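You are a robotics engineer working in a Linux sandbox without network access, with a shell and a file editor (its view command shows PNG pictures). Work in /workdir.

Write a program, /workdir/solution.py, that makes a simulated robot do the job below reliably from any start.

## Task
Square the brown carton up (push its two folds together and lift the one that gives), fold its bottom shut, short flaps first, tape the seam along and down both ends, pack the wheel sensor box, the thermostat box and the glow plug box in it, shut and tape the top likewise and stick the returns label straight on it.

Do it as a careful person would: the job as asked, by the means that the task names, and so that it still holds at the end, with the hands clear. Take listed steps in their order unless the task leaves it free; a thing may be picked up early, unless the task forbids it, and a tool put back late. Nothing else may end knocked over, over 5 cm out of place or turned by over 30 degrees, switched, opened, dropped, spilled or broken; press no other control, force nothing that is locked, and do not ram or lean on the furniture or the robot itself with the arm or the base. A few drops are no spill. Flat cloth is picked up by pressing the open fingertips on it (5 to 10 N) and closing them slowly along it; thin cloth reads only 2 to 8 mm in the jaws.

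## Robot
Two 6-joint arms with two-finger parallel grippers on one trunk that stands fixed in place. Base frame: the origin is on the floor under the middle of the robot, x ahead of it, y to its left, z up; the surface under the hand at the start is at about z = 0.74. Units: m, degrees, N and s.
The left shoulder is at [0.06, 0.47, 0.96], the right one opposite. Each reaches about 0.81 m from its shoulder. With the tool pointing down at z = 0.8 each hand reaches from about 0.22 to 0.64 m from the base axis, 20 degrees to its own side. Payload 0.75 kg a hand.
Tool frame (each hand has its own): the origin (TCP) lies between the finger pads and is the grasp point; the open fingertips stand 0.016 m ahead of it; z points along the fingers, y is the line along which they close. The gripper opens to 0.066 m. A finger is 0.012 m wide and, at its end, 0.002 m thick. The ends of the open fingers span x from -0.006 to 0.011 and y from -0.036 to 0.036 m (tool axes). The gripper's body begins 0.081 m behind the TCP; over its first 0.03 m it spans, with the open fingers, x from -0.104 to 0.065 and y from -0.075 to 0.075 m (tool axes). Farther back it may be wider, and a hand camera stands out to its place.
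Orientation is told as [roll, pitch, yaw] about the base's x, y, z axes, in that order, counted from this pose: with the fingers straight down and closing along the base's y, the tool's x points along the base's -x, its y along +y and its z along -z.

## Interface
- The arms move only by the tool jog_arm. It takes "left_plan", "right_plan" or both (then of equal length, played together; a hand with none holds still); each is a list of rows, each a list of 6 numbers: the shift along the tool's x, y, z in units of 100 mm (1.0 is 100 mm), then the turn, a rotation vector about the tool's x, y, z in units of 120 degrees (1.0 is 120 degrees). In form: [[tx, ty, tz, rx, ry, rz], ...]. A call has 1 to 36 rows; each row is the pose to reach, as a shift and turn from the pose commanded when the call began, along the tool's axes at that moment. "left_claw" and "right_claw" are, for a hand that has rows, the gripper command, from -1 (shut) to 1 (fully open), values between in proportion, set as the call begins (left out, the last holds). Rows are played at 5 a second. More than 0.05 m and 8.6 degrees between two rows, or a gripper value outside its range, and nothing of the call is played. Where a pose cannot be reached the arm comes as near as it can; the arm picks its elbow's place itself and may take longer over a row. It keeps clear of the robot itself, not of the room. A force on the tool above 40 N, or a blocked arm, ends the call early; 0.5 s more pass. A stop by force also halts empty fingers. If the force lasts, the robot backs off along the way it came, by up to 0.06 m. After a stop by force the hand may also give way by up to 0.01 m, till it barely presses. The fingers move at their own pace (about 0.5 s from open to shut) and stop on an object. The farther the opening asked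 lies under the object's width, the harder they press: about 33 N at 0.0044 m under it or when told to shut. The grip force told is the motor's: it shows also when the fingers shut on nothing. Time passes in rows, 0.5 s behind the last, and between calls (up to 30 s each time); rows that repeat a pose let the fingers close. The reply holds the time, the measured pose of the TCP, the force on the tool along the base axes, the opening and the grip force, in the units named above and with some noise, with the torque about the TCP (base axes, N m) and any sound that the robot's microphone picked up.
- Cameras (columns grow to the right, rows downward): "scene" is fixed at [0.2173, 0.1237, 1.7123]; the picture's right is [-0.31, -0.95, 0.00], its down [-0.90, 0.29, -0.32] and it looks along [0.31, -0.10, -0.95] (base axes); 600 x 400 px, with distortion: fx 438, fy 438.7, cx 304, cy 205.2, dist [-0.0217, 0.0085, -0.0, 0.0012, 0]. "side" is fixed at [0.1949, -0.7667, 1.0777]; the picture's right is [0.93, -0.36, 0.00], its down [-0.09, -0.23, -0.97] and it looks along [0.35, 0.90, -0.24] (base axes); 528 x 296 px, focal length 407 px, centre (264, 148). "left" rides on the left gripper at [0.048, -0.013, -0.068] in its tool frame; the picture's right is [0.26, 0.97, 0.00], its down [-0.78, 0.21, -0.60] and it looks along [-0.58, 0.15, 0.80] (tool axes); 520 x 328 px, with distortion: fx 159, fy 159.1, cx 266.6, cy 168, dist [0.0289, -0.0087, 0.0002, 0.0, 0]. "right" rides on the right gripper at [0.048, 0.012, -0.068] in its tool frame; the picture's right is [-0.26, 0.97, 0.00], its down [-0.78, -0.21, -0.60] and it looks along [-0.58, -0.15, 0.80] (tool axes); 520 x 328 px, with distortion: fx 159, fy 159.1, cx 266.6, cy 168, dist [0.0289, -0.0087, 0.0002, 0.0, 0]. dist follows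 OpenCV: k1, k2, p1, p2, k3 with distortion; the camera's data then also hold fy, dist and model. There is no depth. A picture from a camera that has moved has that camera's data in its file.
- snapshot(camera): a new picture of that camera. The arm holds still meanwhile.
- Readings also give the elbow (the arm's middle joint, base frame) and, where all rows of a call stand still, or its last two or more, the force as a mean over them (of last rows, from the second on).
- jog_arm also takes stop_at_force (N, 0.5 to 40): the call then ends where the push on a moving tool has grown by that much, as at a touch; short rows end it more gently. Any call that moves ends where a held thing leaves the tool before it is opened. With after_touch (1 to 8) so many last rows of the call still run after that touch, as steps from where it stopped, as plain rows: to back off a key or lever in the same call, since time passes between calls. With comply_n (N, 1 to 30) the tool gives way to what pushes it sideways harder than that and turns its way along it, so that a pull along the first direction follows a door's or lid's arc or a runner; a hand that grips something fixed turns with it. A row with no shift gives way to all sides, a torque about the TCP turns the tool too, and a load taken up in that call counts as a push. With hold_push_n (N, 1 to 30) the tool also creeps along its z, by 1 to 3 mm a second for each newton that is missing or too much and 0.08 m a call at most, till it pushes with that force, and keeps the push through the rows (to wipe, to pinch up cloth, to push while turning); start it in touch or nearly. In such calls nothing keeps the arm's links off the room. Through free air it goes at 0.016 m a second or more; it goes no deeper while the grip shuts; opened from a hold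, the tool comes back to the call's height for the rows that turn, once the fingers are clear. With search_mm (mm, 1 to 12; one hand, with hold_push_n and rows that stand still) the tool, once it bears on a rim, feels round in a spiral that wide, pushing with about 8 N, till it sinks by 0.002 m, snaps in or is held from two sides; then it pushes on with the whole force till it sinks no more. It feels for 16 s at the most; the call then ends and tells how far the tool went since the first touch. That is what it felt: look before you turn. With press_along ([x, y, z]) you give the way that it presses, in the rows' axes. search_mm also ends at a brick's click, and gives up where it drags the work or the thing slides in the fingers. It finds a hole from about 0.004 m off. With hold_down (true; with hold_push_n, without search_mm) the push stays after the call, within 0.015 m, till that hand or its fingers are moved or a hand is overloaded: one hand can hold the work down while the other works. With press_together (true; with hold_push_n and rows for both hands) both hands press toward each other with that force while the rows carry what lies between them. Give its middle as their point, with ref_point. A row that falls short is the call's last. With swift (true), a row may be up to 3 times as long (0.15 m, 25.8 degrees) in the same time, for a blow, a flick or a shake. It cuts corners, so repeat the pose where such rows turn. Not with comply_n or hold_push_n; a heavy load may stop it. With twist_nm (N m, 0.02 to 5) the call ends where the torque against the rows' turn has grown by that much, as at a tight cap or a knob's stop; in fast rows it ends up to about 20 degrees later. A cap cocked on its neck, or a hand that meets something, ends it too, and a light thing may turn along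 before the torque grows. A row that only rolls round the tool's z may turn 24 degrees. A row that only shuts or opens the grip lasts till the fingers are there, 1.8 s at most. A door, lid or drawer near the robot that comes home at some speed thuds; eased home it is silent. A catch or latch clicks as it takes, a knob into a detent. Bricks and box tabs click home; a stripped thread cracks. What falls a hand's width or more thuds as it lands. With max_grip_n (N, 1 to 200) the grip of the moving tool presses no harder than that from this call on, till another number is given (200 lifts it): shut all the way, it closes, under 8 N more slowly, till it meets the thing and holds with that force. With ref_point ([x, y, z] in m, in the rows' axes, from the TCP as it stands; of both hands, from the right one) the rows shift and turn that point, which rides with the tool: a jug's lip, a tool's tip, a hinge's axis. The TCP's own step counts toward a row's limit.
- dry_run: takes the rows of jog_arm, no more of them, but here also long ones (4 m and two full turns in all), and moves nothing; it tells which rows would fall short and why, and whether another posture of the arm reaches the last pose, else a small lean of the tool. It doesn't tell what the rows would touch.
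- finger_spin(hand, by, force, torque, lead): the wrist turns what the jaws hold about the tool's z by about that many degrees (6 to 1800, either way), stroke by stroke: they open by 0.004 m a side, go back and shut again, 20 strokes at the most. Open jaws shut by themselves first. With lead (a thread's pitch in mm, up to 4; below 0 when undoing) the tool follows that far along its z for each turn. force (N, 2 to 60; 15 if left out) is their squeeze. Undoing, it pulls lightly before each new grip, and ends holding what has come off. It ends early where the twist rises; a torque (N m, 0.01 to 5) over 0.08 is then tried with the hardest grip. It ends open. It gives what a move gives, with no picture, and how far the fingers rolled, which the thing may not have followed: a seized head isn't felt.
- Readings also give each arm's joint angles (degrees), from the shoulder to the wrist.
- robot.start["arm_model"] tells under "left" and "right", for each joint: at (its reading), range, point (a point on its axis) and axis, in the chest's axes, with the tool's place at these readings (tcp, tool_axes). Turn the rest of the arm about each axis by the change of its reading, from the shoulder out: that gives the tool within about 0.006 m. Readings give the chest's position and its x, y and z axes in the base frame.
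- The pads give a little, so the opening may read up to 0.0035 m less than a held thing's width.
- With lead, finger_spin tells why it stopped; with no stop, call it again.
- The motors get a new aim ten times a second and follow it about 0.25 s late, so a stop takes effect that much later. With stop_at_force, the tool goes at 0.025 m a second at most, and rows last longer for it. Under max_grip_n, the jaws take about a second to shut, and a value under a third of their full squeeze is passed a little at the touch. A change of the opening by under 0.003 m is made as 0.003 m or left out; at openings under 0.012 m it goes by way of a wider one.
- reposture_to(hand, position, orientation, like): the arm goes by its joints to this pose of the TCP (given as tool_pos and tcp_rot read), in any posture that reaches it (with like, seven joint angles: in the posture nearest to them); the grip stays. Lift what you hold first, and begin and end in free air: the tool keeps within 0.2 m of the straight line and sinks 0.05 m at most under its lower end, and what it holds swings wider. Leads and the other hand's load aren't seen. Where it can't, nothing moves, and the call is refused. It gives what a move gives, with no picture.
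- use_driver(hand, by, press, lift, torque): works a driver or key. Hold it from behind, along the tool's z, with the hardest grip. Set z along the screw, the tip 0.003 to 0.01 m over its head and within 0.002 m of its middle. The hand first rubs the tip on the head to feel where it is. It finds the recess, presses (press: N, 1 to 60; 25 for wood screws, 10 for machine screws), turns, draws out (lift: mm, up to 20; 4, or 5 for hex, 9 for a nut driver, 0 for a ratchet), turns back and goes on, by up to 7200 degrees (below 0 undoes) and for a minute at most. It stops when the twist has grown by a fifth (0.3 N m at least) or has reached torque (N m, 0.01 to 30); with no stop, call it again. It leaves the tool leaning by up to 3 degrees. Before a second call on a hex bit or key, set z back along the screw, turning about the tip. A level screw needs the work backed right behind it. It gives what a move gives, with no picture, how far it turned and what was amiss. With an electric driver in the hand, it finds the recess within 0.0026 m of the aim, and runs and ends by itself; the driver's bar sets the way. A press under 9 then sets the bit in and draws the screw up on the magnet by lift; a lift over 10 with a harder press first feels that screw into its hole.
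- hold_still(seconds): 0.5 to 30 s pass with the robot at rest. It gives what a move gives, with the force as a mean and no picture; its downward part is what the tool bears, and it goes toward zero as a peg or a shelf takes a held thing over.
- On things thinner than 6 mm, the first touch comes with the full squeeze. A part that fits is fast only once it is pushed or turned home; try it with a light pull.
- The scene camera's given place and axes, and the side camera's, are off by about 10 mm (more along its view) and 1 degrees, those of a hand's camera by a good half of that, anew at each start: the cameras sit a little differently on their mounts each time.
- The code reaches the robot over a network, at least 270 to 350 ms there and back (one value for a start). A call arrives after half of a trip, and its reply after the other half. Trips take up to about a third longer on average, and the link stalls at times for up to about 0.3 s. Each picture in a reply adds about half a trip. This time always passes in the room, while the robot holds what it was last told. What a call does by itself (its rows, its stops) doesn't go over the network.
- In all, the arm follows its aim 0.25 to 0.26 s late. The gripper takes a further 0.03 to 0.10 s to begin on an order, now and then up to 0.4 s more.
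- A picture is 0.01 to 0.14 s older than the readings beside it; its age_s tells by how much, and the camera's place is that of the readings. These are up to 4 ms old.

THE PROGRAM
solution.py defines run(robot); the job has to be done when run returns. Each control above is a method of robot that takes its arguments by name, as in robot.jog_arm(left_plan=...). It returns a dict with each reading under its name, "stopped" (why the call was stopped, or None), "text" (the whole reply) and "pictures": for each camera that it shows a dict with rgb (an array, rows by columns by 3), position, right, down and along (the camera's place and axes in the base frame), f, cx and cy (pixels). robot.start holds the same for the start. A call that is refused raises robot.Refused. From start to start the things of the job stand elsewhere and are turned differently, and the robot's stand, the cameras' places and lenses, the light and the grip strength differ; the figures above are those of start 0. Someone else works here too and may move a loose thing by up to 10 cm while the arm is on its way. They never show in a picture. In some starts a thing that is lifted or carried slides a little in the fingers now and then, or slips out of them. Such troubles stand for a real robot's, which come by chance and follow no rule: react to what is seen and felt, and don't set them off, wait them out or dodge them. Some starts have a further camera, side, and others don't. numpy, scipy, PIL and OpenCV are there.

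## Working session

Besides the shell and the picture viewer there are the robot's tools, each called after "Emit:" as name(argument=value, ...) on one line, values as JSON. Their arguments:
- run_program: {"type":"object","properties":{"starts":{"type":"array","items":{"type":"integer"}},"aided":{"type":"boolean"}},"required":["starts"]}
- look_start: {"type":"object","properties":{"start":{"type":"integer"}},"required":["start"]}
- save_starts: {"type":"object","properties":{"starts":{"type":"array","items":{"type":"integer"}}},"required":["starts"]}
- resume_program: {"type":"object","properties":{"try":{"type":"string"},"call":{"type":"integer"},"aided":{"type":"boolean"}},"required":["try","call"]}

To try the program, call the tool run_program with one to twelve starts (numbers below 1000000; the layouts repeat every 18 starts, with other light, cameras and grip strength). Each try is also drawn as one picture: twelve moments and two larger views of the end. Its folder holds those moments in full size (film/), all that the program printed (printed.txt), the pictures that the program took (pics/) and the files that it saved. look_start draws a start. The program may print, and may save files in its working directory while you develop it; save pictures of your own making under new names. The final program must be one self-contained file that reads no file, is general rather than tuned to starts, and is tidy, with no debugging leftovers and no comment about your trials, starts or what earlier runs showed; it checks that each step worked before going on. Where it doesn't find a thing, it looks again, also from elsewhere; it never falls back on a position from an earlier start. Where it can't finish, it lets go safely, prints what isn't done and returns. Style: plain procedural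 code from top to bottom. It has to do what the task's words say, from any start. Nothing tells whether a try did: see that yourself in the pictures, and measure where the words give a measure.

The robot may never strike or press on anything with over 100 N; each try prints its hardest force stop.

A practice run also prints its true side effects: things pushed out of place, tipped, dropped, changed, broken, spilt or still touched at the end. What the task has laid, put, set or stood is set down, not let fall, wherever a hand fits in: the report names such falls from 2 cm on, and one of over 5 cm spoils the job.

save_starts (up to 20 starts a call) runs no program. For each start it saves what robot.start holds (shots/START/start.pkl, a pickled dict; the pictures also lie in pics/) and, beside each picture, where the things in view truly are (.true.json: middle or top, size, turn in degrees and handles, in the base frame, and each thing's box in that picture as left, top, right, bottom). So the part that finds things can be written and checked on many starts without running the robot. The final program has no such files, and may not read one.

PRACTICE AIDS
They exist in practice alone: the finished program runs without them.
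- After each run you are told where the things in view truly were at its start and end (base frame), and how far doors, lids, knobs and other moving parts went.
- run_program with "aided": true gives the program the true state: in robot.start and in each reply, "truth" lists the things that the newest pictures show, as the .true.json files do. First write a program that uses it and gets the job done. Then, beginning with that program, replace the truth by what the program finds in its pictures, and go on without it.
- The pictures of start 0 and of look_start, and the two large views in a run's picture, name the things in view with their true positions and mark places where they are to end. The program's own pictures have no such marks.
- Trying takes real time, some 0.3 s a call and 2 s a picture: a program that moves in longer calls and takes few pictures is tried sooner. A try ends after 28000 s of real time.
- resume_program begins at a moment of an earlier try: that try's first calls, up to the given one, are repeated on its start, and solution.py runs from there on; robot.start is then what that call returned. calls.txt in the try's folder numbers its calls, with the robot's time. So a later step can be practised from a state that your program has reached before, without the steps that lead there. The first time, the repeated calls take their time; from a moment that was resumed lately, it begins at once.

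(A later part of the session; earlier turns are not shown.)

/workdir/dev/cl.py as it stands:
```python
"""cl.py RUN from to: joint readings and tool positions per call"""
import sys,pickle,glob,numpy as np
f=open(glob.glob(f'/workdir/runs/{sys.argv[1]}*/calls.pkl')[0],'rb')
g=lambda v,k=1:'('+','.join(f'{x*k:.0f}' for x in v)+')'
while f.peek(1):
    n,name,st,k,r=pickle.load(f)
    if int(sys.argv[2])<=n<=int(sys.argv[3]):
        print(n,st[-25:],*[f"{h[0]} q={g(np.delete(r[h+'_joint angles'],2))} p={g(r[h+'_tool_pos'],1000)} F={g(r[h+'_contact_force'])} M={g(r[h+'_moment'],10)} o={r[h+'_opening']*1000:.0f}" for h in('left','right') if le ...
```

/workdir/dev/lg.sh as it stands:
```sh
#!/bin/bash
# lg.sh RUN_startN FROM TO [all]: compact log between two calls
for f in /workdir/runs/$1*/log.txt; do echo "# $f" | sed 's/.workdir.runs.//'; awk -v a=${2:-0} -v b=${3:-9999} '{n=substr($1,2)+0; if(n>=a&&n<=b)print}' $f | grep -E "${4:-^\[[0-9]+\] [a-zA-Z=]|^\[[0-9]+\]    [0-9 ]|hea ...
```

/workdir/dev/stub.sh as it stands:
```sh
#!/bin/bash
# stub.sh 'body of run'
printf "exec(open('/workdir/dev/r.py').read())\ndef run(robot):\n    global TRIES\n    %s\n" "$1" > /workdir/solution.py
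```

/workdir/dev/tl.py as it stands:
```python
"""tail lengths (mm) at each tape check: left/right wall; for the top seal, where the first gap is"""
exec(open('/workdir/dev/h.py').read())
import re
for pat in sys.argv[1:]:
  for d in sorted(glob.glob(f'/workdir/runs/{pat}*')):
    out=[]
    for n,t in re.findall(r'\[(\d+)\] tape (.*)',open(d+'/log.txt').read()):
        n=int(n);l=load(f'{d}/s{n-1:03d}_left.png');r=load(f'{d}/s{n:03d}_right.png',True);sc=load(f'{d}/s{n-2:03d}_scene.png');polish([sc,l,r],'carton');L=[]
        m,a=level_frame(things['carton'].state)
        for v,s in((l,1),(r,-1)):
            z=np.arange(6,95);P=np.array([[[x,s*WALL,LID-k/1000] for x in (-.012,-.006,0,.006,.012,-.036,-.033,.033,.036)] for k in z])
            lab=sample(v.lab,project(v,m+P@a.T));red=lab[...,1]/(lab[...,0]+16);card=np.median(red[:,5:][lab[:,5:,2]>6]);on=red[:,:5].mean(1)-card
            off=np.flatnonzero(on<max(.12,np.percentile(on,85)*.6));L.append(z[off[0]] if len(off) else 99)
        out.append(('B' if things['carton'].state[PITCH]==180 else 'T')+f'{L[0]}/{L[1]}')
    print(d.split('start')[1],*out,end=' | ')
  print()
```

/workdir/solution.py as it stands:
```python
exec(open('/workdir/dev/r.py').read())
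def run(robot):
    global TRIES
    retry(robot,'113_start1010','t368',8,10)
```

```bash
cd /workdir && python3 dev/cl.py 113_start273 73 78; python3 dev/cl.py 113_start273 99 104; dev/lg.sh 113_start268 160 218 "start_tape|end_tape|draw_tape|tape \[|in hand" | grep -v travel | cut -c1-200; python3 dev/tl.py 113
```

```text
73 p:124>pin_lower_layer:107 l q=(73,47,92,104,-38,26) p=(326,-11,756) F=(-4,8,10) M=(1,-0,2) o=0
74 p:124>pin_lower_layer:109 l q=(75,46,94,98,-40,32) p=(323,-10,765) F=(2,-7,-5) M=(-1,2,-1) o=0
75 p:124>pin_lower_layer:110 l q=(74,46,94,97,-40,32) p=(327,-8,762) F=(-2,5,5) M=(0,-1,2) o=0
76 p:124>pin_lower_layer:112 l q=(72,48,92,95,-38,33) p=(348,-13,759) F=(-3,7,13) M=(-1,1,-1) o=0
77 square_up:126 r q=(27,38,93,3,49,-77) p=(463,-259,759) F=(3,1,3) M=(-1,1,0) o=0
78 square_up:128 r q=(38,50,67,63,55,-99) p=(448,15,854) F=(-9,-7,2) M=(-0,0,2) o=0
99 p:124>pin_lower_layer:107 l q=(72,46,94,102,-35,26) p=(332,-7,756) F=(-4,10,9) M=(0,1,-1) o=0
100 p:124>pin_lower_layer:109 l q=(74,45,96,96,-38,32) p=(330,-5,767) F=(3,-7,-6) M=(-1,2,-1) o=0
101 p:124>pin_lower_layer:110 l q=(73,46,96,94,-37,34) p=(334,-4,761) F=(-2,3,4) M=(0,-1,2) o=0
102 p:124>pin_lower_layer:112 l q=(71,48,94,91,-36,34) p=(353,-9,759) F=(-4,7,14) M=(-1,1,-1) o=0
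103 square_up:126 r q=(27,38,94,3,48,-75) p=(462,-257,758) F=(2,0,2) M=(-1,2,1) o=0
104 square_up:128 r q=(38,50,66,63,54,-98) p=(457,17,856) F=(-9,-8,3) M=(-1,0,1) o=0
# 113_start268/log.txt
[162] in hand gun (-1,-0,2) (-0,1,-0) true-est (-3,2,-3) yaw 15 tilt 90
[163] . seal:271>draw_tape:206>start_tape:171>guide_roller:163 rF=(9,3,-8) o=21.8
[168] in hand gun (7,-0,-4) (0,-0,360) true-est (1,2,1) yaw 29 tilt 91
[169] . seal:271>draw_tape:209>guide_roller:163 rF=(-4,-6,4) o=21.8
[170] . seal:271>draw_tape:211 lF=(-1,1,-5) o=48.4
[171] . seal:271>draw_tape:212 lF=(-11,7,-2) o=0.0
[172] . seal:271>draw_tape:213 lF=(4,3,17) o=0.0
[173] . seal:271>draw_tape:214>guide_roller:163 rF=(-3,-6,-3) o=21.8 heard: snap
[174] . seal:271>draw_tape:215>guide_roller:163 rF=(-1,-10,-4) o=21.8
[176] in hand gun (1,0,19) (-0,6,0) true-est (-4,-0,0) yaw -6 tilt 94
[177] . seal:271>draw_tape:217>guide_roller:163 rF=(-0,-12,-4) o=21.6
[178] . seal:271>draw_tape:218>end_tape:184>guide_roller:163 rF=(-0,2,-1) o=21.6
[179] . seal:271>draw_tape:218>end_tape:187>guide_roller:163 rF=(-4,5,-1) o=23.9
[180] . seal:271>draw_tape:218>end_tape:188>guide_roller:163 rF=(-3,16,-7) o=23.9
[181] . seal:271>draw_tape:218>end_tape:191>guide_roller:163 rF=(-1,0,-10) o=23.9
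[182] . seal:271>draw_tape:218>end_tape:184>guide_roller:163 rF=(1,-13,-3) o=23.9
[183] . seal:271>draw_tape:218>end_tape:187>guide_roller:163 rF=(-4,7,-1) o=24.7
[184] . seal:271>draw_tape:218>end_tape:188>guide_roller:163 rF=(-3,16,-8) o=24.7
[185] . seal:271>draw_tape:218>end_tape:191>guide_roller:163 rF=(0,-0,-8) o=24.7
[186] . seal:271>draw_tape:218>end_tape:184>guide_roller:163 rF=(0,-13,-2) o=24.7
[187] . seal:271>draw_tape:218>end_tape:187>guide_roller:163 rF=(-6,8,-1) o=25.5
[188] . seal:271>draw_tape:218>end_tape:188>guide_roller:163 rF=(-5,17,-8) o=25.5
[189] . seal:271>draw_tape:218>end_tape:191>guide_roller:163 rF=(-1,-0,-9) o=25.2
[190] . seal:271>draw_tape:218>end_tape:195>guide_roller:163 rF=(-4,15,-6) o=26.0
[191] . seal:271>draw_tape:218>end_tape:195>guide_roller:163 rF=(-4,16,-6) o=26.3
[192] . seal:271>draw_tape:218>end_tape:195>guide_roller:163 rF=(-4,16,-5) o=26.3
[193] . seal:271>draw_tape:218>end_tape:195>guide_roller:163 rF=(-5,16,-4) o=26.3
[194] . seal:271>draw_tape:218>end_tape:195>guide_roller:163 rF=(-5,14,-2) o=26.3
[195] . seal:271>draw_tape:218>end_tape:196>guide_roller:163 rF=(1,12,-3) o=22.1
[196] . seal:271>draw_tape:218>end_tape:196>guide_roller:163 rF=(5,9,-4) o=22.1
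[197] . seal:271>draw_tape:219 lF=(-0,1,-5) o=0.0
[213] tape [np.float64(0.0), np.float64(1.0), np.float64(0.05)]
1010 B63/62 | 258 B60/62 T99/99 | 261 B60/62 | 263 B61/61 T99/99 | 268 B6/23 B57/61 T99/90 | 270 B61/61 | 273 B61/62 T99/99 | 276 B60/62 T99/99 | 277 B62/62 T99/94 | 278 B60/61 T99/99 | 281 B61/62 T99/99 | 284 B60/61 T99/99 | 
```

```bash
cd /workdir
dev/stub.sh 'go(robot,tries=5)'
```

```text
(no output)
```

Emit:
run_program(starts=[285,286,287,288,289,290,291,292,293,294,295,296], aided=true)

```text
start 285: the program ran to its end; ended at 1763 s after 631 calls; force stops 0; side effects: none; picture: runs/118_start285/film.png
truly, at the start (base frame, m): brown carton middle [0.48, 0.065, 0.742], turned -90.0 degrees; wheel sensor box middle [0.404, 0.362, 0.758], turned 173.0 degrees; brown carton inside top [0.435, 0.065, 0.828], turned -90.0 degrees; thermostat box middle [0.462, 0.237, 0.76], turned 87.0 degrees; glow plug box middle [0.627, 0.277, 0.754], turned -83.0 degrees; returns label middle [0.405, -0.33, 0.815], turned -90.0 degrees; brown carton back bottom flap middle [0.386, -0.105, 0.752], turned to 0.0 degrees (shut 90.0, open 0.0); brown carton right bottom flap middle [0.39, -0.14, 0.745], turned to -0.0 degrees (shut 90.0, open 0.0); brown carton back wall middle [0.48, -0.105, 0.752], turned to 178.0 degrees (shut 90.0, open 0.0); brown carton front bottom flap middle [0.386, 0.065, 0.742], turned to 0.0 degrees (shut 90.0, open 0.0); brown carton left bottom flap middle [0.39, 0.1, 0.749], turned to 0.0 degrees (shut 90.0, open 0.0); brown carton left wall middle [0.48, 0.1, 0.749], turned to 2.0 degrees (shut 90.0, open 0.0); label feeder middle [0.431, -0.33, 0.777], turned -90.0 degrees; brown carton back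 top flap middle [0.574, -0.105, 0.752], turned to 0.0 degrees (shut 90.0, open 0.0); brown carton right top flap middle [0.57, -0.14, 0.745], turned to -0.0 degrees (shut 90.0, open 0.0); brown carton left top flap middle [0.57, 0.1, 0.749], turned to 0.0 degrees (shut 90.0, open 0.0)
truly, at the end (base frame, m): brown carton middle [0.493, -0.002, 0.792], turned -50.0 degrees; returns label middle [0.394, -0.088, 0.845], turned -141.0 degrees; label feeder middle [0.431, -0.33, 0.777], turned -90.0 degrees; brown carton back wall middle [0.363, -0.117, 0.792], turned to 92.2 degrees (shut 90.0, open 0.0); brown carton back top flap middle [0.396, -0.09, 0.843], turned to 90.2 degrees (shut 90.0, open 0.0)
truly, parts that move: brown carton back bottom flap turns from 90 (shut) to 0 (open) degrees: 0 at the start, 0 to 90.3 on the way, 90 at the end; brown carton right bottom flap turns from 90 (shut) to 0 (open) degrees: -0 at the start, -1 to 146.2 on the way, 89.7 at the end; brown carton back wall turns from 90 (shut) to 0 (open) degrees: 178 at the start, 47.5 to 178 on the way, 92.2 at the end; brown carton front bottom flap turns from 90 (shut) to 0 (open) degrees: 0 at the start, -0.1 to 90.3 on the way, 90 at the end; brown carton left bottom flap turns from 90 (shut) to 0 (open) degrees: 0 at the start, -2.2 to 152.2 on the way, 89.7 at the end; brown carton left wall turns from 90 (shut) to 0 (open) degrees: 2 at the start, 2 to 132.5 on the way, 87.8 at the end; brown carton back top flap turns from 90 (shut) to 0 (open) degrees: 0 at the start, -3 to 90.3 on the way, 90.2 at the end; brown carton right top flap turns from 90 (shut) to 0 (open) degrees: -0 at the start, -1.3 to 146.3 on the way, 89.9 at the end
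[495] Trouble while shutting and taping the top: the tape does not lie all along the seam and down both ends.
[631] The carton is packed, taped and labelled.

start 286: the program ran to its end; ended at 1383 s after 500 calls; force stops 0; side effects: none; picture: runs/118_start286/film.png
truly, at the start (base frame, m): wheel sensor box middle [0.377, 0.229, 0.758], turned 0.0 degrees; brown carton inside top [0.435, 0.065, 0.828], turned -90.0 degrees; thermostat box middle [0.437, 0.324, 0.76], turned -152.0 degrees; glow plug box middle [0.59, 0.281, 0.754], turned -174.0 degrees; returns label middle [0.405, -0.33, 0.815], turned -90.0 degrees; brown carton back bottom flap middle [0.386, -0.105, 0.752], turned to 0.0 degrees (shut 90.0, open 0.0); brown carton front bottom flap middle [0.386, 0.065, 0.742], turned to 0.0 degrees (shut 90.0, open 0.0); brown carton left bottom flap middle [0.39, 0.1, 0.749], turned to 0.0 degrees (shut 90.0, open 0.0); brown carton back wall middle [0.48, -0.105, 0.752], turned to 178.0 degrees (shut 90.0, open 0.0); brown carton left wall middle [0.48, 0.1, 0.749], turned to 2.0 degrees (shut 90.0, open 0.0); brown carton left top flap middle [0.57, 0.1, 0.749], turned to 0.0 degrees (shut 90.0, open 0.0); brown carton back top flap middle [0.574, -0.105, 0.752], turned to 0.0 degrees (shut 90.0, open 0.0); brown carton front top flap middle [0.574, 0.065, 0.742], turned to 0.0 degrees (shut 90.0, open 0.0); label feeder middle [0.431, -0.33, 0.777], turned -90.0 degrees; brown carton right top flap middle [0.57, -0.14, 0.745], turned to -0.0 degrees (shut 90.0, open 0.0)
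truly, at the end (base frame, m): brown carton middle [0.5, 0.0, 0.792], turned -52.0 degrees; returns label middle [0.401, -0.085, 0.845], turned -142.0 degrees; label feeder middle [0.431, -0.33, 0.777], turned -90.0 degrees; brown carton back wall middle [0.366, -0.112, 0.792], turned to 91.5 degrees (shut 90.0, open 0.0); brown carton back top flap middle [0.4, -0.085, 0.843], turned to 90.2 degrees (shut 90.0, open 0.0); red tape gun middle [0.623, -0.424, 0.769], turned -98.0 degrees
truly, parts that move: brown carton back bottom flap turns from 90 (shut) to 0 (open) degrees: 0 at the start, -0.5 to 90.3 on the way, 90 at the end; brown carton front bottom flap turns from 90 (shut) to 0 (open) degrees: 0 at the start, -1.6 to 90.3 on the way, 90 at the end; brown carton left bottom flap turns from 90 (shut) to 0 (open) degrees: 0 at the start, -0.9 to 151.6 on the way, 89.7 at the end; brown carton back wall turns from 90 (shut) to 0 (open) degrees: 178 at the start, 45 to 178 on the way, 91.5 at the end; brown carton left wall turns from 90 (shut) to 0 (open) degrees: 2 at the start, 2 to 135 on the way, 88.5 at the end; brown carton left top flap turns from 90 (shut) to 0 (open) degrees: 0 at the start, -0.9 to 152.9 on the way, 93 at the end; brown carton back top flap turns from 90 (shut) to 0 (open) degrees: 0 at the start, -3.3 to 90.3 on the way, 90.2 at the end; brown carton front top flap turns from 90 (shut) to 0 (open) degrees: 0 at the start, 0 to 90.4 on the way, 90.2 at the end
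[344] Trouble while packing the glow plug box: stopped in row 5 (left hand): the held thing left the tool; the commanded pose is now the
[500] The carton is packed, taped and labelled.

start 287: the program ran to its end; ended at 1364 s after 502 calls; force stops 0; side effects: none; picture: runs/118_start287/film.png
truly, at the start (base frame, m): wheel sensor box middle [0.37, 0.302, 0.758], turned 10.0 degrees; brown carton inside top [0.435, 0.065, 0.828], turned -90.0 degrees; thermostat box middle [0.47, 0.275, 0.76], turned -96.0 degrees; glow plug box middle [0.594, 0.353, 0.754], turned 111.0 degrees; returns label middle [0.405, -0.33, 0.815], turned -90.0 degrees; brown carton back bottom flap middle [0.386, -0.105, 0.752], turned to 0.0 degrees (shut 90.0, open 0.0); brown carton back wall middle [0.48, -0.105, 0.752], turned to 178.0 degrees (shut 90.0, open 0.0); brown carton front bottom flap middle [0.386, 0.065, 0.742], turned to 0.0 degrees (shut 90.0, open 0.0); brown carton left bottom flap middle [0.39, 0.1, 0.749], turned to 0.0 degrees (shut 90.0, open 0.0); brown carton left wall middle [0.48, 0.1, 0.749], turned to 2.0 degrees (shut 90.0, open 0.0); brown carton back top flap middle [0.574, -0.105, 0.752], turned to 0.0 degrees (shut 90.0, open 0.0); brown carton right top flap middle [0.57, -0.14, 0.745], turned to -0.0 degrees (shut 90.0, open 0.0); brown carton front top flap middle [0.574, 0.065, 0.742], turned to 0.0 degrees (shut 90.0, open 0.0); label feeder middle [0.431, -0.33, 0.777], turned -90.0 degrees; brown carton left top flap middle [0.57, 0.1, 0.749], turned to 0.0 degrees (shut 90.0, open 0.0)
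truly, at the end (base frame, m): brown carton middle [0.492, -0.001, 0.792], turned -52.0 degrees; wheel sensor box middle [0.378, -0.093, 0.765], turned -52.0 degrees; brown carton inside top [0.423, -0.054, 0.748], turned -52.0 degrees; thermostat box middle [0.472, -0.024, 0.765], turned 128.0 degrees; glow plug box middle [0.421, -0.056, 0.761], turned 128.0 degrees; returns label middle [0.391, -0.082, 0.845], turned -143.0 degrees; label feeder middle [0.431, -0.33, 0.777], turned -90.0 degrees; brown carton back wall middle [0.358, -0.112, 0.792], turned to 92.2 degrees (shut 90.0, open 0.0); brown carton back top flap middle [0.392, -0.086, 0.843], turned to 90.3 degrees (shut 90.0, open 0.0)
truly, parts that move: brown carton back bottom flap turns from 90 (shut) to 0 (open) degrees: 0 at the start, 0 to 90.3 on the way, 90 at the end; brown carton back wall turns from 90 (shut) to 0 (open) degrees: 178 at the start, 45.7 to 178 on the way, 92.2 at the end; brown carton front bottom flap turns from 90 (shut) to 0 (open) degrees: 0 at the start, 0 to 90.3 on the way, 90 at the end; brown carton left bottom flap turns from 90 (shut) to 0 (open) degrees: 0 at the start, 0 to 153.1 on the way, 89.7 at the end; brown carton left wall turns from 90 (shut) to 0 (open) degrees: 2 at the start, 2 to 134.3 on the way, 87.8 at the end; brown carton back top flap turns from 90 (shut) to 0 (open) degrees: 0 at the start, -2.6 to 90.3 on the way, 90.3 at the end; brown carton right top flap turns from 90 (shut) to 0 (open) degrees: -0 at the start, -0.3 to 147 on the way, 90 at the end; brown carton front top flap turns from 90 (shut) to 0 (open) degrees: 0 at the start, -0.7 to 90.3 on the way, 90.2 at the end
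[502] The carton is packed, taped and labelled.

start 288: the program ran to its end; ended at 1345 s after 501 calls; force stops 0; side effects: none; picture: runs/118_start288/film.png
truly, at the start (base frame, m): brown carton middle [0.48, 0.065, 0.742], turned -90.0 degrees; wheel sensor box middle [0.374, 0.247, 0.758], turned -177.0 degrees; brown carton inside top [0.435, 0.065, 0.828], turned -90.0 degrees; thermostat box middle [0.511, 0.342, 0.76], turned -53.0 degrees; glow plug box middle [0.623, 0.282, 0.754], turned 59.0 degrees; returns label middle [0.405, -0.33, 0.815], turned -90.0 degrees; brown carton back bottom flap middle [0.386, -0.105, 0.752], turned to 0.0 degrees (shut 90.0, open 0.0); brown carton back wall middle [0.48, -0.105, 0.752], turned to 178.0 degrees (shut 90.0, open 0.0); brown carton front bottom flap middle [0.386, 0.065, 0.742], turned to 0.0 degrees (shut 90.0, open 0.0); brown carton left bottom flap middle [0.39, 0.1, 0.749], turned to 0.0 degrees (shut 90.0, open 0.0); label feeder middle [0.431, -0.33, 0.777], turned -90.0 degrees; brown carton back top flap middle [0.574, -0.105, 0.752], turned to 0.0 degrees (shut 90.0, open 0.0); brown carton left wall middle [0.48, 0.1, 0.749], turned to 2.0 degrees (shut 90.0, open 0.0); brown carton front top flap middle [0.574, 0.065, 0.742], turned to 0.0 degrees (shut 90.0, open 0.0); brown carton left top flap middle [0.57, 0.1, 0.749], turned to 0.0 degrees (shut 90.0, open 0.0)
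truly, at the end (base frame, m): brown carton middle [0.512, 0.011, 0.792], turned -53.0 degrees; wheel sensor box middle [0.404, -0.08, 0.765], turned 128.0 degrees; returns label middle [0.412, -0.068, 0.846], turned -143.0 degrees; label feeder middle [0.431, -0.33, 0.777], turned -90.0 degrees; brown carton back wall middle [0.377, -0.099, 0.792], turned to 92.2 degrees (shut 90.0, open 0.0); red tape gun middle [0.622, -0.409, 0.769], turned -97.0 degrees
truly, parts that move: brown carton back bottom flap turns from 90 (shut) to 0 (open) degrees: 0 at the start, -0.4 to 90.3 on the way, 90 at the end; brown carton back wall turns from 90 (shut) to 0 (open) degrees: 178 at the start, 46.8 to 178 on the way, 92.2 at the end; brown carton front bottom flap turns from 90 (shut) to 0 (open) degrees: 0 at the start, -0.1 to 90.3 on the way, 90 at the end; brown carton left bottom flap turns from 90 (shut) to 0 (open) degrees: 0 at the start, -1.9 to 153.3 on the way, 89.7 at the end; brown carton back top flap turns from 90 (shut) to 0 (open) degrees: 0 at the start, -3.3 to 90.3 on the way, 90.2 at the end; brown carton left wall turns from 90 (shut) to 0 (open) degrees: 2 at the start, 2 to 133.2 on the way, 87.8 at the end; brown carton front top flap turns from 90 (shut) to 0 (open) degrees: 0 at the start, -1 to 90.3 on the way, 90.2 at the end; brown carton left top flap turns from 90 (shut) to 0 (open) degrees: 0 at the start, -0.2 to 148.6 on the way, 90.4 at the end
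[276] Trouble while packing the wheel sensor box: stopped in row 4 (left hand): the held thing left the tool; the commanded pose is now 
[501] The carton is packed, taped and labelled.

start 289: the program ran to its end; ended at 1290 s after 469 calls; force stops 0; side effects: none; picture: runs/118_start289/film.png
truly, at the start (base frame, m): brown carton middle [0.48, 0.065, 0.742], turned -90.0 degrees; wheel sensor box middle [0.369, 0.326, 0.758], turned -115.0 degrees; brown carton inside top [0.435, 0.065, 0.828], turned -90.0 degrees; thermostat box middle [0.508, 0.246, 0.76], turned 143.0 degrees; glow plug box middle [0.58, 0.343, 0.754], turned -174.0 degrees; returns label middle [0.405, -0.33, 0.815], turned -90.0 degrees; brown carton left bottom flap middle [0.39, 0.1, 0.749], turned to 0.0 degrees (shut 90.0, open 0.0); brown carton left wall middle [0.48, 0.1, 0.749], turned to 2.0 degrees (shut 90.0, open 0.0); brown carton front bottom flap middle [0.386, 0.065, 0.742], turned to 0.0 degrees (shut 90.0, open 0.0); brown carton back bottom flap middle [0.386, -0.105, 0.752], turned to 0.0 degrees (shut 90.0, open 0.0); brown carton left top flap middle [0.57, 0.1, 0.749], turned to 0.0 degrees (shut 90.0, open 0.0); brown carton front top flap middle [0.574, 0.065, 0.742], turned to 0.0 degrees (shut 90.0, open 0.0); brown carton back wall middle [0.48, -0.105, 0.752], turned to 178.0 degrees (shut 90.0, open 0.0); label feeder middle [0.431, -0.33, 0.777], turned -90.0 degrees; brown carton back top flap middle [0.574, -0.105, 0.752], turned to 0.0 degrees (shut 90.0, open 0.0); brown carton right top flap middle [0.57, -0.14, 0.745], turned to -0.0 degrees (shut 90.0, open 0.0)
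truly, at the end (base frame, m): brown carton middle [0.507, 0.009, 0.792], turned -51.0 degrees; wheel sensor box middle [0.399, -0.082, 0.765], turned 130.0 degrees; brown carton inside top [0.44, -0.045, 0.748], turned -51.0 degrees; thermostat box middle [0.483, -0.015, 0.765], turned 130.0 degrees; glow plug box middle [0.44, -0.049, 0.761], turned 129.0 degrees; returns label middle [0.409, -0.078, 0.845], turned -143.0 degrees; label feeder middle [0.431, -0.33, 0.777], turned -90.0 degrees; brown carton back wall middle [0.374, -0.102, 0.792], turned to 90.9 degrees (shut 90.0, open 0.0); red tape gun middle [0.624, -0.412, 0.769], turned -97.0 degrees
truly, parts that move: brown carton left bottom flap turns from 90 (shut) to 0 (open) degrees: 0 at the start, -0.5 to 149.5 on the way, 89.7 at the end; brown carton left wall turns from 90 (shut) to 0 (open) degrees: 2 at the start, 2 to 134.7 on the way, 89.1 at the end; brown carton front bottom flap turns from 90 (shut) to 0 (open) degrees: 0 at the start, -0.4 to 90.3 on the way, 90 at the end; brown carton back bottom flap turns from 90 (shut) to 0 (open) degrees: 0 at the start, 0 to 90.3 on the way, 90 at the end; brown carton left top flap turns from 90 (shut) to 0 (open) degrees: 0 at the start, -1.3 to 145.9 on the way, 89.9 at the end; brown carton front top flap turns from 90 (shut) to 0 (open) degrees: 0 at the start, -1.3 to 90.3 on the way, 90.2 at the end; brown carton back wall turns from 90 (shut) to 0 (open) degrees: 178 at the start, 45.3 to 178 on the way, 90.9 at the end; brown carton back top flap turns from 90 (shut) to 0 (open) degrees: 0 at the start, -2.6 to 90.3 on the way, 90.2 at the end
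[469] The carton is packed, taped and labelled.

start 290: the program ran to its end; ended at 1383 s after 515 calls; force stops 0; side effects: none; picture: runs/118_start290/film.png
truly, at the start (base frame, m): brown carton middle [0.48, 0.065, 0.742], turned -90.0 degrees; wheel sensor box middle [0.355, 0.306, 0.758], turned 128.0 degrees; brown carton inside top [0.435, 0.065, 0.828], turned -90.0 degrees; thermostat box middle [0.467, 0.246, 0.76], turned 22.0 degrees; glow plug box middle [0.65, 0.334, 0.754], turned 60.0 degrees; returns label middle [0.405, -0.33, 0.815], turned -90.0 degrees; brown carton back bottom flap middle [0.386, -0.105, 0.752], turned to 0.0 degrees (shut 90.0, open 0.0); brown carton back wall middle [0.48, -0.105, 0.752], turned to 178.0 degrees (shut 90.0, open 0.0); brown carton front bottom flap middle [0.386, 0.065, 0.742], turned to 0.0 degrees (shut 90.0, open 0.0); brown carton left bottom flap middle [0.39, 0.1, 0.749], turned to 0.0 degrees (shut 90.0, open 0.0); label feeder middle [0.431, -0.33, 0.777], turned -90.0 degrees; brown carton back top flap middle [0.574, -0.105, 0.752], turned to 0.0 degrees (shut 90.0, open 0.0); brown carton right top flap middle [0.57, -0.14, 0.745], turned to -0.0 degrees (shut 90.0, open 0.0); brown carton left wall middle [0.48, 0.1, 0.749], turned to 2.0 degrees (shut 90.0, open 0.0); brown carton front top flap middle [0.574, 0.065, 0.742], turned to 0.0 degrees (shut 90.0, open 0.0); brown carton left top flap middle [0.57, 0.1, 0.749], turned to 0.0 degrees (shut 90.0, open 0.0)
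truly, at the end (base frame, m): brown carton middle [0.506, 0.004, 0.792], turned -54.0 degrees; wheel sensor box middle [0.393, -0.08, 0.765], turned 126.0 degrees; brown carton inside top [0.435, -0.047, 0.748], turned -54.0 degrees; thermostat box middle [0.477, -0.021, 0.765], turned -54.0 degrees; glow plug box middle [0.438, -0.053, 0.761], turned -54.0 degrees; returns label middle [0.402, -0.076, 0.845], turned -145.0 degrees; label feeder middle [0.431, -0.33, 0.777], turned -90.0 degrees; brown carton back wall middle [0.368, -0.102, 0.792], turned to 92.0 degrees (shut 90.0, open 0.0)
truly, parts that move: brown carton back bottom flap turns from 90 (shut) to 0 (open) degrees: 0 at the start, -1.2 to 90.3 on the way, 90 at the end; brown carton back wall turns from 90 (shut) to 0 (open) degrees: 178 at the start, 45 to 178 on the way, 92 at the end; brown carton front bottom flap turns from 90 (shut) to 0 (open) degrees: 0 at the start, -2 to 90.3 on the way, 90 at the end; brown carton left bottom flap turns from 90 (shut) to 0 (open) degrees: 0 at the start, -1.1 to 146 on the way, 89.7 at the end; brown carton back top flap turns from 90 (shut) to 0 (open) degrees: 0 at the start, -3 to 90.3 on the way, 90.2 at the end; brown carton right top flap turns from 90 (shut) to 0 (open) degrees: -0 at the start, -0 to 147.3 on the way, 89.9 at the end; brown carton left wall turns from 90 (shut) to 0 (open) degrees: 2 at the start, 2 to 135 on the way, 88 at the end; brown carton front top flap turns from 90 (shut) to 0 (open) degrees: 0 at the start, -0.7 to 90.3 on the way, 90.2 at the end
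[515] The carton is packed, taped and labelled.

start 291: the program ran to its end; ended at 1383 s after 491 calls; force stops 0; side effects: none; picture: runs/118_start291/film.png
truly, at the start (base frame, m): brown carton middle [0.342, 0.123, 0.742], turned -70.0 degrees; wheel sensor box middle [0.54, 0.288, 0.758], turned -61.0 degrees; brown carton inside top [0.3, 0.108, 0.828], turned -70.0 degrees; thermostat box middle [0.281, 0.35, 0.76], turned -110.0 degrees; glow plug box middle [0.496, 0.391, 0.754], turned 172.0 degrees; returns label middle [0.279, -0.364, 0.815], turned -80.0 degrees; brown carton back bottom flap middle [0.311, -0.068, 0.752], turned to 0.0 degrees (shut 90.0, open 0.0); brown carton front bottom flap middle [0.254, 0.092, 0.742], turned to 0.0 degrees (shut 90.0, open 0.0); brown carton back wall middle [0.399, -0.037, 0.752], turned to 178.0 degrees (shut 90.0, open 0.0); brown carton left bottom flap middle [0.246, 0.126, 0.749], turned to 0.0 degrees (shut 90.0, open 0.0); brown carton right bottom flap middle [0.326, -0.1, 0.745], turned to -0.0 degrees (shut 90.0, open 0.0); brown carton left wall middle [0.33, 0.156, 0.749], turned to 2.0 degrees (shut 90.0, open 0.0); brown carton right wall middle [0.411, -0.07, 0.745], turned to 2.0 degrees (shut 90.0, open 0.0); brown carton back top flap middle [0.488, -0.006, 0.752], turned to 0.0 degrees (shut 90.0, open 0.0); brown carton front top flap middle [0.431, 0.154, 0.742], turned to 0.0 degrees (shut 90.0, open 0.0); brown carton left top flap middle [0.415, 0.186, 0.749], turned to 0.0 degrees (shut 90.0, open 0.0)
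truly, at the end (base frame, m): brown carton middle [0.502, -0.004, 0.792], turned -55.0 degrees; wheel sensor box middle [0.387, -0.086, 0.765], turned -56.0 degrees; brown carton inside top [0.431, -0.053, 0.748], turned -55.0 degrees; thermostat box middle [0.477, -0.026, 0.765], turned 124.0 degrees; glow plug box middle [0.43, -0.055, 0.761], turned 125.0 degrees; returns label middle [0.398, -0.084, 0.845], turned -146.0 degrees; label feeder middle [0.304, -0.359, 0.777], turned -80.0 degrees; red tape gun middle [0.581, -0.454, 0.769], turned -98.0 degrees; brown carton back wall middle [0.363, -0.108, 0.792], turned to 92.2 degrees (shut 90.0, open 0.0)
truly, parts that move: brown carton back bottom flap turns from 90 (shut) to 0 (open) degrees: 0 at the start, -0.1 to 90.3 on the way, 90 at the end; brown carton front bottom flap turns from 90 (shut) to 0 (open) degrees: 0 at the start, 0 to 90.3 on the way, 90 at the end; brown carton back wall turns from 90 (shut) to 0 (open) degrees: 178 at the start, 45.1 to 178 on the way, 92.2 at the end; brown carton left bottom flap turns from 90 (shut) to 0 (open) degrees: 0 at the start, -1 to 153 on the way, 89.7 at the end; brown carton right bottom flap turns from 90 (shut) to 0 (open) degrees: -0 at the start, -0.9 to 146.8 on the way, 89.7 at the end; brown carton left wall turns from 90 (shut) to 0 (open) degrees: 2 at the start, 2 to 134.9 on the way, 87.8 at the end; brown carton right wall turns from 90 (shut) to 0 (open) degrees: 2 at the start, 2 to 134.9 on the way, 87.8 at the end; brown carton back top flap turns from 90 (shut) to 0 (open) degrees: 0 at the start, -2.9 to 90.3 on the way, 90.2 at the end
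[491] The carton is packed, taped and labelled.

start 292: the program ran to its end; ended at 1284 s after 478 calls; force stops 0; side effects: none; picture: runs/118_start292/film.png
truly, at the start (base frame, m): brown carton middle [0.48, 0.065, 0.742], turned -90.0 degrees; wheel sensor box middle [0.359, 0.312, 0.758], turned -42.0 degrees; brown carton inside top [0.435, 0.065, 0.828], turned -90.0 degrees; thermostat box middle [0.645, 0.322, 0.76], turned -175.0 degrees; glow plug box middle [0.538, 0.305, 0.754], turned 118.0 degrees; returns label middle [0.405, -0.33, 0.815], turned -90.0 degrees; brown carton back bottom flap middle [0.386, -0.105, 0.752], turned to 0.0 degrees (shut 90.0, open 0.0); brown carton front bottom flap middle [0.386, 0.065, 0.742], turned to 0.0 degrees (shut 90.0, open 0.0); brown carton right bottom flap middle [0.39, -0.14, 0.745], turned to -0.0 degrees (shut 90.0, open 0.0); brown carton left bottom flap middle [0.39, 0.1, 0.749], turned to 0.0 degrees (shut 90.0, open 0.0); brown carton back wall middle [0.48, -0.105, 0.752], turned to 178.0 degrees (shut 90.0, open 0.0); brown carton left wall middle [0.48, 0.1, 0.749], turned to 2.0 degrees (shut 90.0, open 0.0); brown carton left top flap middle [0.57, 0.1, 0.749], turned to 0.0 degrees (shut 90.0, open 0.0); brown carton front top flap middle [0.574, 0.065, 0.742], turned to 0.0 degrees (shut 90.0, open 0.0); brown carton back top flap middle [0.574, -0.105, 0.752], turned to 0.0 degrees (shut 90.0, open 0.0); brown carton right top flap middle [0.57, -0.14, 0.745], turned to -0.0 degrees (shut 90.0, open 0.0)
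truly, at the end (base frame, m): brown carton middle [0.514, 0.005, 0.792], turned -54.0 degrees; wheel sensor box middle [0.396, -0.081, 0.765], turned -54.0 degrees; brown carton inside top [0.443, -0.046, 0.748], turned -54.0 degrees; thermostat box middle [0.489, -0.01, 0.765], turned 126.0 degrees; glow plug box middle [0.441, -0.046, 0.761], turned 125.0 degrees; returns label middle [0.411, -0.074, 0.845], turned -145.0 degrees; label feeder middle [0.431, -0.33, 0.777], turned -90.0 degrees; brown carton back wall middle [0.375, -0.1, 0.792], turned to 91.6 degrees (shut 90.0, open 0.0); red tape gun middle [0.621, -0.418, 0.769], turned -98.0 degrees
truly, parts that move: brown carton back bottom flap turns from 90 (shut) to 0 (open) degrees: 0 at the start, -0.8 to 90.3 on the way, 90 at the end; brown carton front bottom flap turns from 90 (shut) to 0 (open) degrees: 0 at the start, -0.3 to 90.3 on the way, 90 at the end; brown carton right bottom flap turns from 90 (shut) to 0 (open) degrees: -0 at the start, -0.6 to 146.6 on the way, 89.7 at the end; brown carton left bottom flap turns from 90 (shut) to 0 (open) degrees: 0 at the start, -0.2 to 152.9 on the way, 89.7 at the end; brown carton back wall turns from 90 (shut) to 0 (open) degrees: 178 at the start, 45 to 178 on the way, 91.6 at the end; brown carton left wall turns from 90 (shut) to 0 (open) degrees: 2 at the start, 2 to 135 on the way, 88.4 at the end; brown carton left top flap turns from 90 (shut) to 0 (open) degrees: 0 at the start, -0.9 to 147.5 on the way, 90 at the end; brown carton front top flap turns from 90 (shut) to 0 (open) degrees: 0 at the start, -1.2 to 90.3 on the way, 90.2 at the end
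[478] The carton is packed, taped and labelled.

start 293: the program ran to its end; ended at 1585 s after 584 calls; force stops 0; side effects: none; picture: runs/118_start293/film.png
truly, at the start (base frame, m): wheel sensor box middle [0.377, 0.348, 0.758], turned -92.0 degrees; brown carton inside top [0.435, 0.065, 0.828], turned -90.0 degrees; thermostat box middle [0.494, 0.237, 0.76], turned -141.0 degrees; glow plug box middle [0.607, 0.357, 0.754], turned -140.0 degrees; returns label middle [0.405, -0.33, 0.815], turned -90.0 degrees; brown carton back bottom flap middle [0.386, -0.105, 0.752], turned to 0.0 degrees (shut 90.0, open 0.0); brown carton left bottom flap middle [0.39, 0.1, 0.749], turned to 0.0 degrees (shut 90.0, open 0.0); brown carton back wall middle [0.48, -0.105, 0.752], turned to 178.0 degrees (shut 90.0, open 0.0); brown carton front bottom flap middle [0.386, 0.065, 0.742], turned to 0.0 degrees (shut 90.0, open 0.0); brown carton left wall middle [0.48, 0.1, 0.749], turned to 2.0 degrees (shut 90.0, open 0.0); label feeder middle [0.431, -0.33, 0.777], turned -90.0 degrees; brown carton back top flap middle [0.574, -0.105, 0.752], turned to 0.0 degrees (shut 90.0, open 0.0); brown carton left top flap middle [0.57, 0.1, 0.749], turned to 0.0 degrees (shut 90.0, open 0.0); brown carton right top flap middle [0.57, -0.14, 0.745], turned to -0.0 degrees (shut 90.0, open 0.0); brown carton front top flap middle [0.574, 0.065, 0.742], turned to 0.0 degrees (shut 90.0, open 0.0)
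truly, at the end (base frame, m): brown carton middle [0.505, 0.001, 0.792], turned -54.0 degrees; returns label middle [0.4, -0.078, 0.845], turned -145.0 degrees; label feeder middle [0.431, -0.33, 0.777], turned -90.0 degrees; brown carton back wall middle [0.367, -0.105, 0.792], turned to 91.9 degrees (shut 90.0, open 0.0)
truly, parts that move: brown carton back bottom flap turns from 90 (shut) to 0 (open) degrees: 0 at the start, 0 to 90.3 on the way, 90 at the end; brown carton left bottom flap turns from 90 (shut) to 0 (open) degrees: 0 at the start, -1.3 to 152.7 on the way, 89.7 at the end; brown carton back wall turns from 90 (shut) to 0 (open) degrees: 178 at the start, 45 to 178 on the way, 91.9 at the end; brown carton front bottom flap turns from 90 (shut) to 0 (open) degrees: 0 at the start, 0 to 90.3 on the way, 90 at the end; brown carton left wall turns from 90 (shut) to 0 (open) degrees: 2 at the start, 2 to 135 on the way, 88.1 at the end; brown carton back top flap turns from 90 (shut) to 0 (open) degrees: 0 at the start, -3.7 to 90.3 on the way, 90.2 at the end; brown carton left top flap turns from 90 (shut) to 0 (open) degrees: 0 at the start, -1.3 to 152.3 on the way, 92.7 at the end; brown carton right top flap turns from 90 (shut) to 0 (open) degrees: -0 at the start, -1.1 to 146.6 on the way, 90 at the end
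[207] Trouble while shutting and taping the bottom: the tape does not lie all along the seam and down both ends.
[584] The carton is packed, taped and labelled.

start 294: the program ran to its end; ended at 1259 s after 470 calls; force stops 0; side effects: none; picture: runs/118_start294/film.png
truly, at the start (base frame, m): brown carton middle [0.431, 0.033, 0.742], turned -82.0 degrees; wheel sensor box middle [0.364, 0.289, 0.758], turned 73.0 degrees; brown carton inside top [0.387, 0.027, 0.828], turned -82.0 degrees; thermostat box middle [0.494, 0.258, 0.76], turned -63.0 degrees; glow plug box middle [0.68, 0.249, 0.754], turned 13.0 degrees; returns label middle [0.43, -0.346, 0.815], turned -77.0 degrees; brown carton back bottom flap middle [0.361, -0.148, 0.752], turned to 0.0 degrees (shut 90.0, open 0.0); brown carton back wall middle [0.454, -0.136, 0.752], turned to 178.0 degrees (shut 90.0, open 0.0); brown carton front bottom flap middle [0.339, 0.02, 0.742], turned to 0.0 degrees (shut 90.0, open 0.0); brown carton left bottom flap middle [0.338, 0.055, 0.749], turned to 0.0 degrees (shut 90.0, open 0.0); brown carton left wall middle [0.427, 0.067, 0.749], turned to 2.0 degrees (shut 90.0, open 0.0); brown carton back top flap middle [0.547, -0.123, 0.752], turned to 0.0 degrees (shut 90.0, open 0.0); brown carton left top flap middle [0.516, 0.08, 0.749], turned to 0.0 degrees (shut 90.0, open 0.0); label feeder middle [0.455, -0.34, 0.777], turned -77.0 degrees; brown carton front top flap middle [0.524, 0.045, 0.742], turned to 0.0 degrees (shut 90.0, open 0.0); carton leaflet middle [0.745, -0.025, 0.873], turned -96.0 degrees
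truly, at the end (base frame, m): brown carton middle [0.509, 0.009, 0.792], turned -52.0 degrees; wheel sensor box middle [0.398, -0.08, 0.765], turned -52.0 degrees; brown carton inside top [0.441, -0.045, 0.748], turned -52.0 degrees; thermostat box middle [0.486, -0.015, 0.765], turned -53.0 degrees; glow plug box middle [0.442, -0.047, 0.761], turned -53.0 degrees; returns label middle [0.408, -0.075, 0.845], turned -143.0 degrees; label feeder middle [0.455, -0.34, 0.777], turned -77.0 degrees; brown carton back wall middle [0.376, -0.103, 0.792], turned to 92.2 degrees (shut 90.0, open 0.0); red tape gun middle [0.617, -0.453, 0.769], turned -95.0 degrees
truly, parts that move: brown carton back bottom flap turns from 90 (shut) to 0 (open) degrees: 0 at the start, -0.7 to 90.3 on the way, 90 at the end; brown carton back wall turns from 90 (shut) to 0 (open) degrees: 178 at the start, 46.8 to 178 on the way, 92.2 at the end; brown carton front bottom flap turns from 90 (shut) to 0 (open) degrees: 0 at the start, -2.1 to 90.3 on the way, 90 at the end; brown carton left bottom flap turns from 90 (shut) to 0 (open) degrees: 0 at the start, -0.9 to 150.1 on the way, 89.7 at the end; brown carton left wall turns from 90 (shut) to 0 (open) degrees: 2 at the start, 2 to 133.2 on the way, 87.8 at the end; brown carton back top flap turns from 90 (shut) to 0 (open) degrees: 0 at the start, -3.2 to 90.3 on the way, 90.2 at the end; brown carton left top flap turns from 90 (shut) to 0 (open) degrees: 0 at the start, -0.6 to 152.7 on the way, 92.9 at the end; brown carton front top flap turns from 90 (shut) to 0 (open) degrees: 0 at the start, -1.1 to 90.1 on the way, 90 at the end
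[470] The carton is packed, taped and labelled.

start 295: the program ran to its end; ended at 1278 s after 469 calls; force stops 0; side effects: none; picture: runs/118_start295/film.png
truly, at the start (base frame, m): brown carton middle [0.455, 0.062, 0.742], turned -83.0 degrees; wheel sensor box middle [0.353, 0.289, 0.758], turned 137.0 degrees; brown carton inside top [0.41, 0.056, 0.828], turned -83.0 degrees; thermostat box middle [0.455, 0.259, 0.76], turned -87.0 degrees; glow plug box middle [0.413, 0.416, 0.754], turned 74.0 degrees; returns label middle [0.31, -0.367, 0.815], turned -94.0 degrees; brown carton back bottom flap middle [0.382, -0.119, 0.752], turned to 0.0 degrees (shut 90.0, open 0.0); brown carton front bottom flap middle [0.362, 0.05, 0.742], turned to 0.0 degrees (shut 90.0, open 0.0); brown carton left bottom flap middle [0.361, 0.085, 0.749], turned to 0.0 degrees (shut 90.0, open 0.0); brown carton back wall middle [0.476, -0.107, 0.752], turned to 178.0 degrees (shut 90.0, open 0.0); brown carton left wall middle [0.45, 0.096, 0.749], turned to 2.0 degrees (shut 90.0, open 0.0); brown carton left top flap middle [0.54, 0.107, 0.749], turned to 0.0 degrees (shut 90.0, open 0.0); brown carton back top flap middle [0.569, -0.096, 0.752], turned to 0.0 degrees (shut 90.0, open 0.0); label feeder middle [0.336, -0.368, 0.777], turned -94.0 degrees; brown carton front top flap middle [0.548, 0.073, 0.742], turned to 0.0 degrees (shut 90.0, open 0.0)
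truly, at the end (base frame, m): brown carton middle [0.501, -0.006, 0.792], turned -50.0 degrees; wheel sensor box middle [0.388, -0.098, 0.765], turned 130.0 degrees; brown carton inside top [0.434, -0.061, 0.748], turned -50.0 degrees; thermostat box middle [0.481, -0.027, 0.765], turned 130.0 degrees; glow plug box middle [0.435, -0.066, 0.761], turned -50.0 degrees; returns label middle [0.405, -0.092, 0.846], turned -142.0 degrees; label feeder middle [0.336, -0.368, 0.777], turned -94.0 degrees; red tape gun middle [0.528, -0.438, 0.769], turned -103.0 degrees; brown carton back wall middle [0.371, -0.121, 0.792], turned to 92.2 degrees (shut 90.0, open 0.0); brown carton back top flap middle [0.405, -0.094, 0.843], turned to 90.2 degrees (shut 90.0, open 0.0)
truly, parts that move: brown carton back bottom flap turns from 90 (shut) to 0 (open) degrees: 0 at the start, 0 to 90.3 on the way, 90 at the end; brown carton front bottom flap turns from 90 (shut) to 0 (open) degrees: 0 at the start, -0.7 to 90.3 on the way, 90 at the end; brown carton left bottom flap turns from 90 (shut) to 0 (open) degrees: 0 at the start, -0.2 to 146.4 on the way, 89.7 at the end; brown carton back wall turns from 90 (shut) to 0 (open) degrees: 178 at the start, 45 to 178 on the way, 92.2 at the end; brown carton left wall turns from 90 (shut) to 0 (open) degrees: 2 at the start, 2 to 135 on the way, 87.8 at the end; brown carton left top flap turns from 90 (shut) to 0 (open) degrees: 0 at the start, 0 to 152.3 on the way, 92.7 at the end; brown carton back top flap turns from 90 (shut) to 0 (open) degrees: 0 at the start, -3.5 to 90.3 on the way, 90.2 at the end; brown carton front top flap turns from 90 (shut) to 0 (open) degrees: 0 at the start, 0 to 90.3 on the way, 90.2 at the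 end
[469] The carton is packed, taped and labelled.

start 296: the program ran to its end; ended at 1248 s after 466 calls; force stops 0; side effects: none; picture: runs/118_start296/film.png
truly, at the start (base frame, m): wheel sensor box middle [0.354, 0.37, 0.758], turned -91.0 degrees; brown carton inside top [0.429, 0.17, 0.828], turned -88.0 degrees; thermostat box middle [0.605, 0.369, 0.76], turned 118.0 degrees; glow plug box middle [0.477, 0.395, 0.754], turned 152.0 degrees; returns label middle [0.416, -0.338, 0.815], turned -116.0 degrees; brown carton back bottom flap middle [0.384, -0.001, 0.752], turned to 0.0 degrees (shut 90.0, open 0.0); brown carton right bottom flap middle [0.389, -0.036, 0.745], turned to -0.0 degrees (shut 90.0, open 0.0); brown carton left bottom flap middle [0.382, 0.204, 0.749], turned to 0.0 degrees (shut 90.0, open 0.0); brown carton back wall middle [0.478, 0.002, 0.752], turned to 178.0 degrees (shut 90.0, open 0.0); brown carton right wall middle [0.479, -0.033, 0.745], turned to 2.0 degrees (shut 90.0, open 0.0); brown carton front bottom flap middle [0.379, 0.169, 0.742], turned to 0.0 degrees (shut 90.0, open 0.0); brown carton left wall middle [0.472, 0.207, 0.749], turned to 2.0 degrees (shut 90.0, open 0.0); brown carton back top flap middle [0.572, 0.005, 0.752], turned to 0.0 degrees (shut 90.0, open 0.0); brown carton right top flap middle [0.569, -0.031, 0.745], turned to -0.0 degrees (shut 90.0, open 0.0); brown carton left top flap middle [0.562, 0.209, 0.749], turned to 0.0 degrees (shut 90.0, open 0.0); brown carton front top flap middle [0.567, 0.174, 0.742], turned to 0.0 degrees (shut 90.0, open 0.0)
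truly, at the end (base frame, m): brown carton middle [0.498, 0.001, 0.792], turned -51.0 degrees; wheel sensor box middle [0.391, -0.091, 0.765], turned -50.0 degrees; brown carton inside top [0.43, -0.053, 0.748], turned -51.0 degrees; thermostat box middle [0.469, -0.017, 0.765], turned 130.0 degrees; glow plug box middle [0.431, -0.057, 0.761], turned 128.0 degrees; returns label middle [0.397, -0.083, 0.845], turned -142.0 degrees; label feeder middle [0.439, -0.35, 0.777], turned -116.0 degrees; brown carton back wall middle [0.367, -0.112, 0.792], turned to 92.2 degrees (shut 90.0, open 0.0); brown carton back top flap middle [0.4, -0.085, 0.843], turned to 90.2 degrees (shut 90.0, open 0.0)
truly, parts that move: brown carton back bottom flap turns from 90 (shut) to 0 (open) degrees: 0 at the start, 0 to 90.3 on the way, 90 at the end; brown carton right bottom flap turns from 90 (shut) to 0 (open) degrees: -0 at the start, -0.3 to 146.9 on the way, 89.7 at the end; brown carton left bottom flap turns from 90 (shut) to 0 (open) degrees: 0 at the start, -0.1 to 152.8 on the way, 89.7 at the end; brown carton back wall turns from 90 (shut) to 0 (open) degrees: 178 at the start, 45 to 178 on the way, 92.2 at the end; brown carton right wall turns from 90 (shut) to 0 (open) degrees: 2 at the start, 2 to 135 on the way, 87.8 at the end; brown carton front bottom flap turns from 90 (shut) to 0 (open) degrees: 0 at the start, 0 to 90.3 on the way, 90 at the end; brown carton left wall turns from 90 (shut) to 0 (open) degrees: 2 at the start, 2 to 135 on the way, 87.8 at the end; brown carton back top flap turns from 90 (shut) to 0 (open) degrees: 0 at the start, -3.6 to 90.3 on the way, 90.2 at the end
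[466] The carton is packed, taped and labelled.
```

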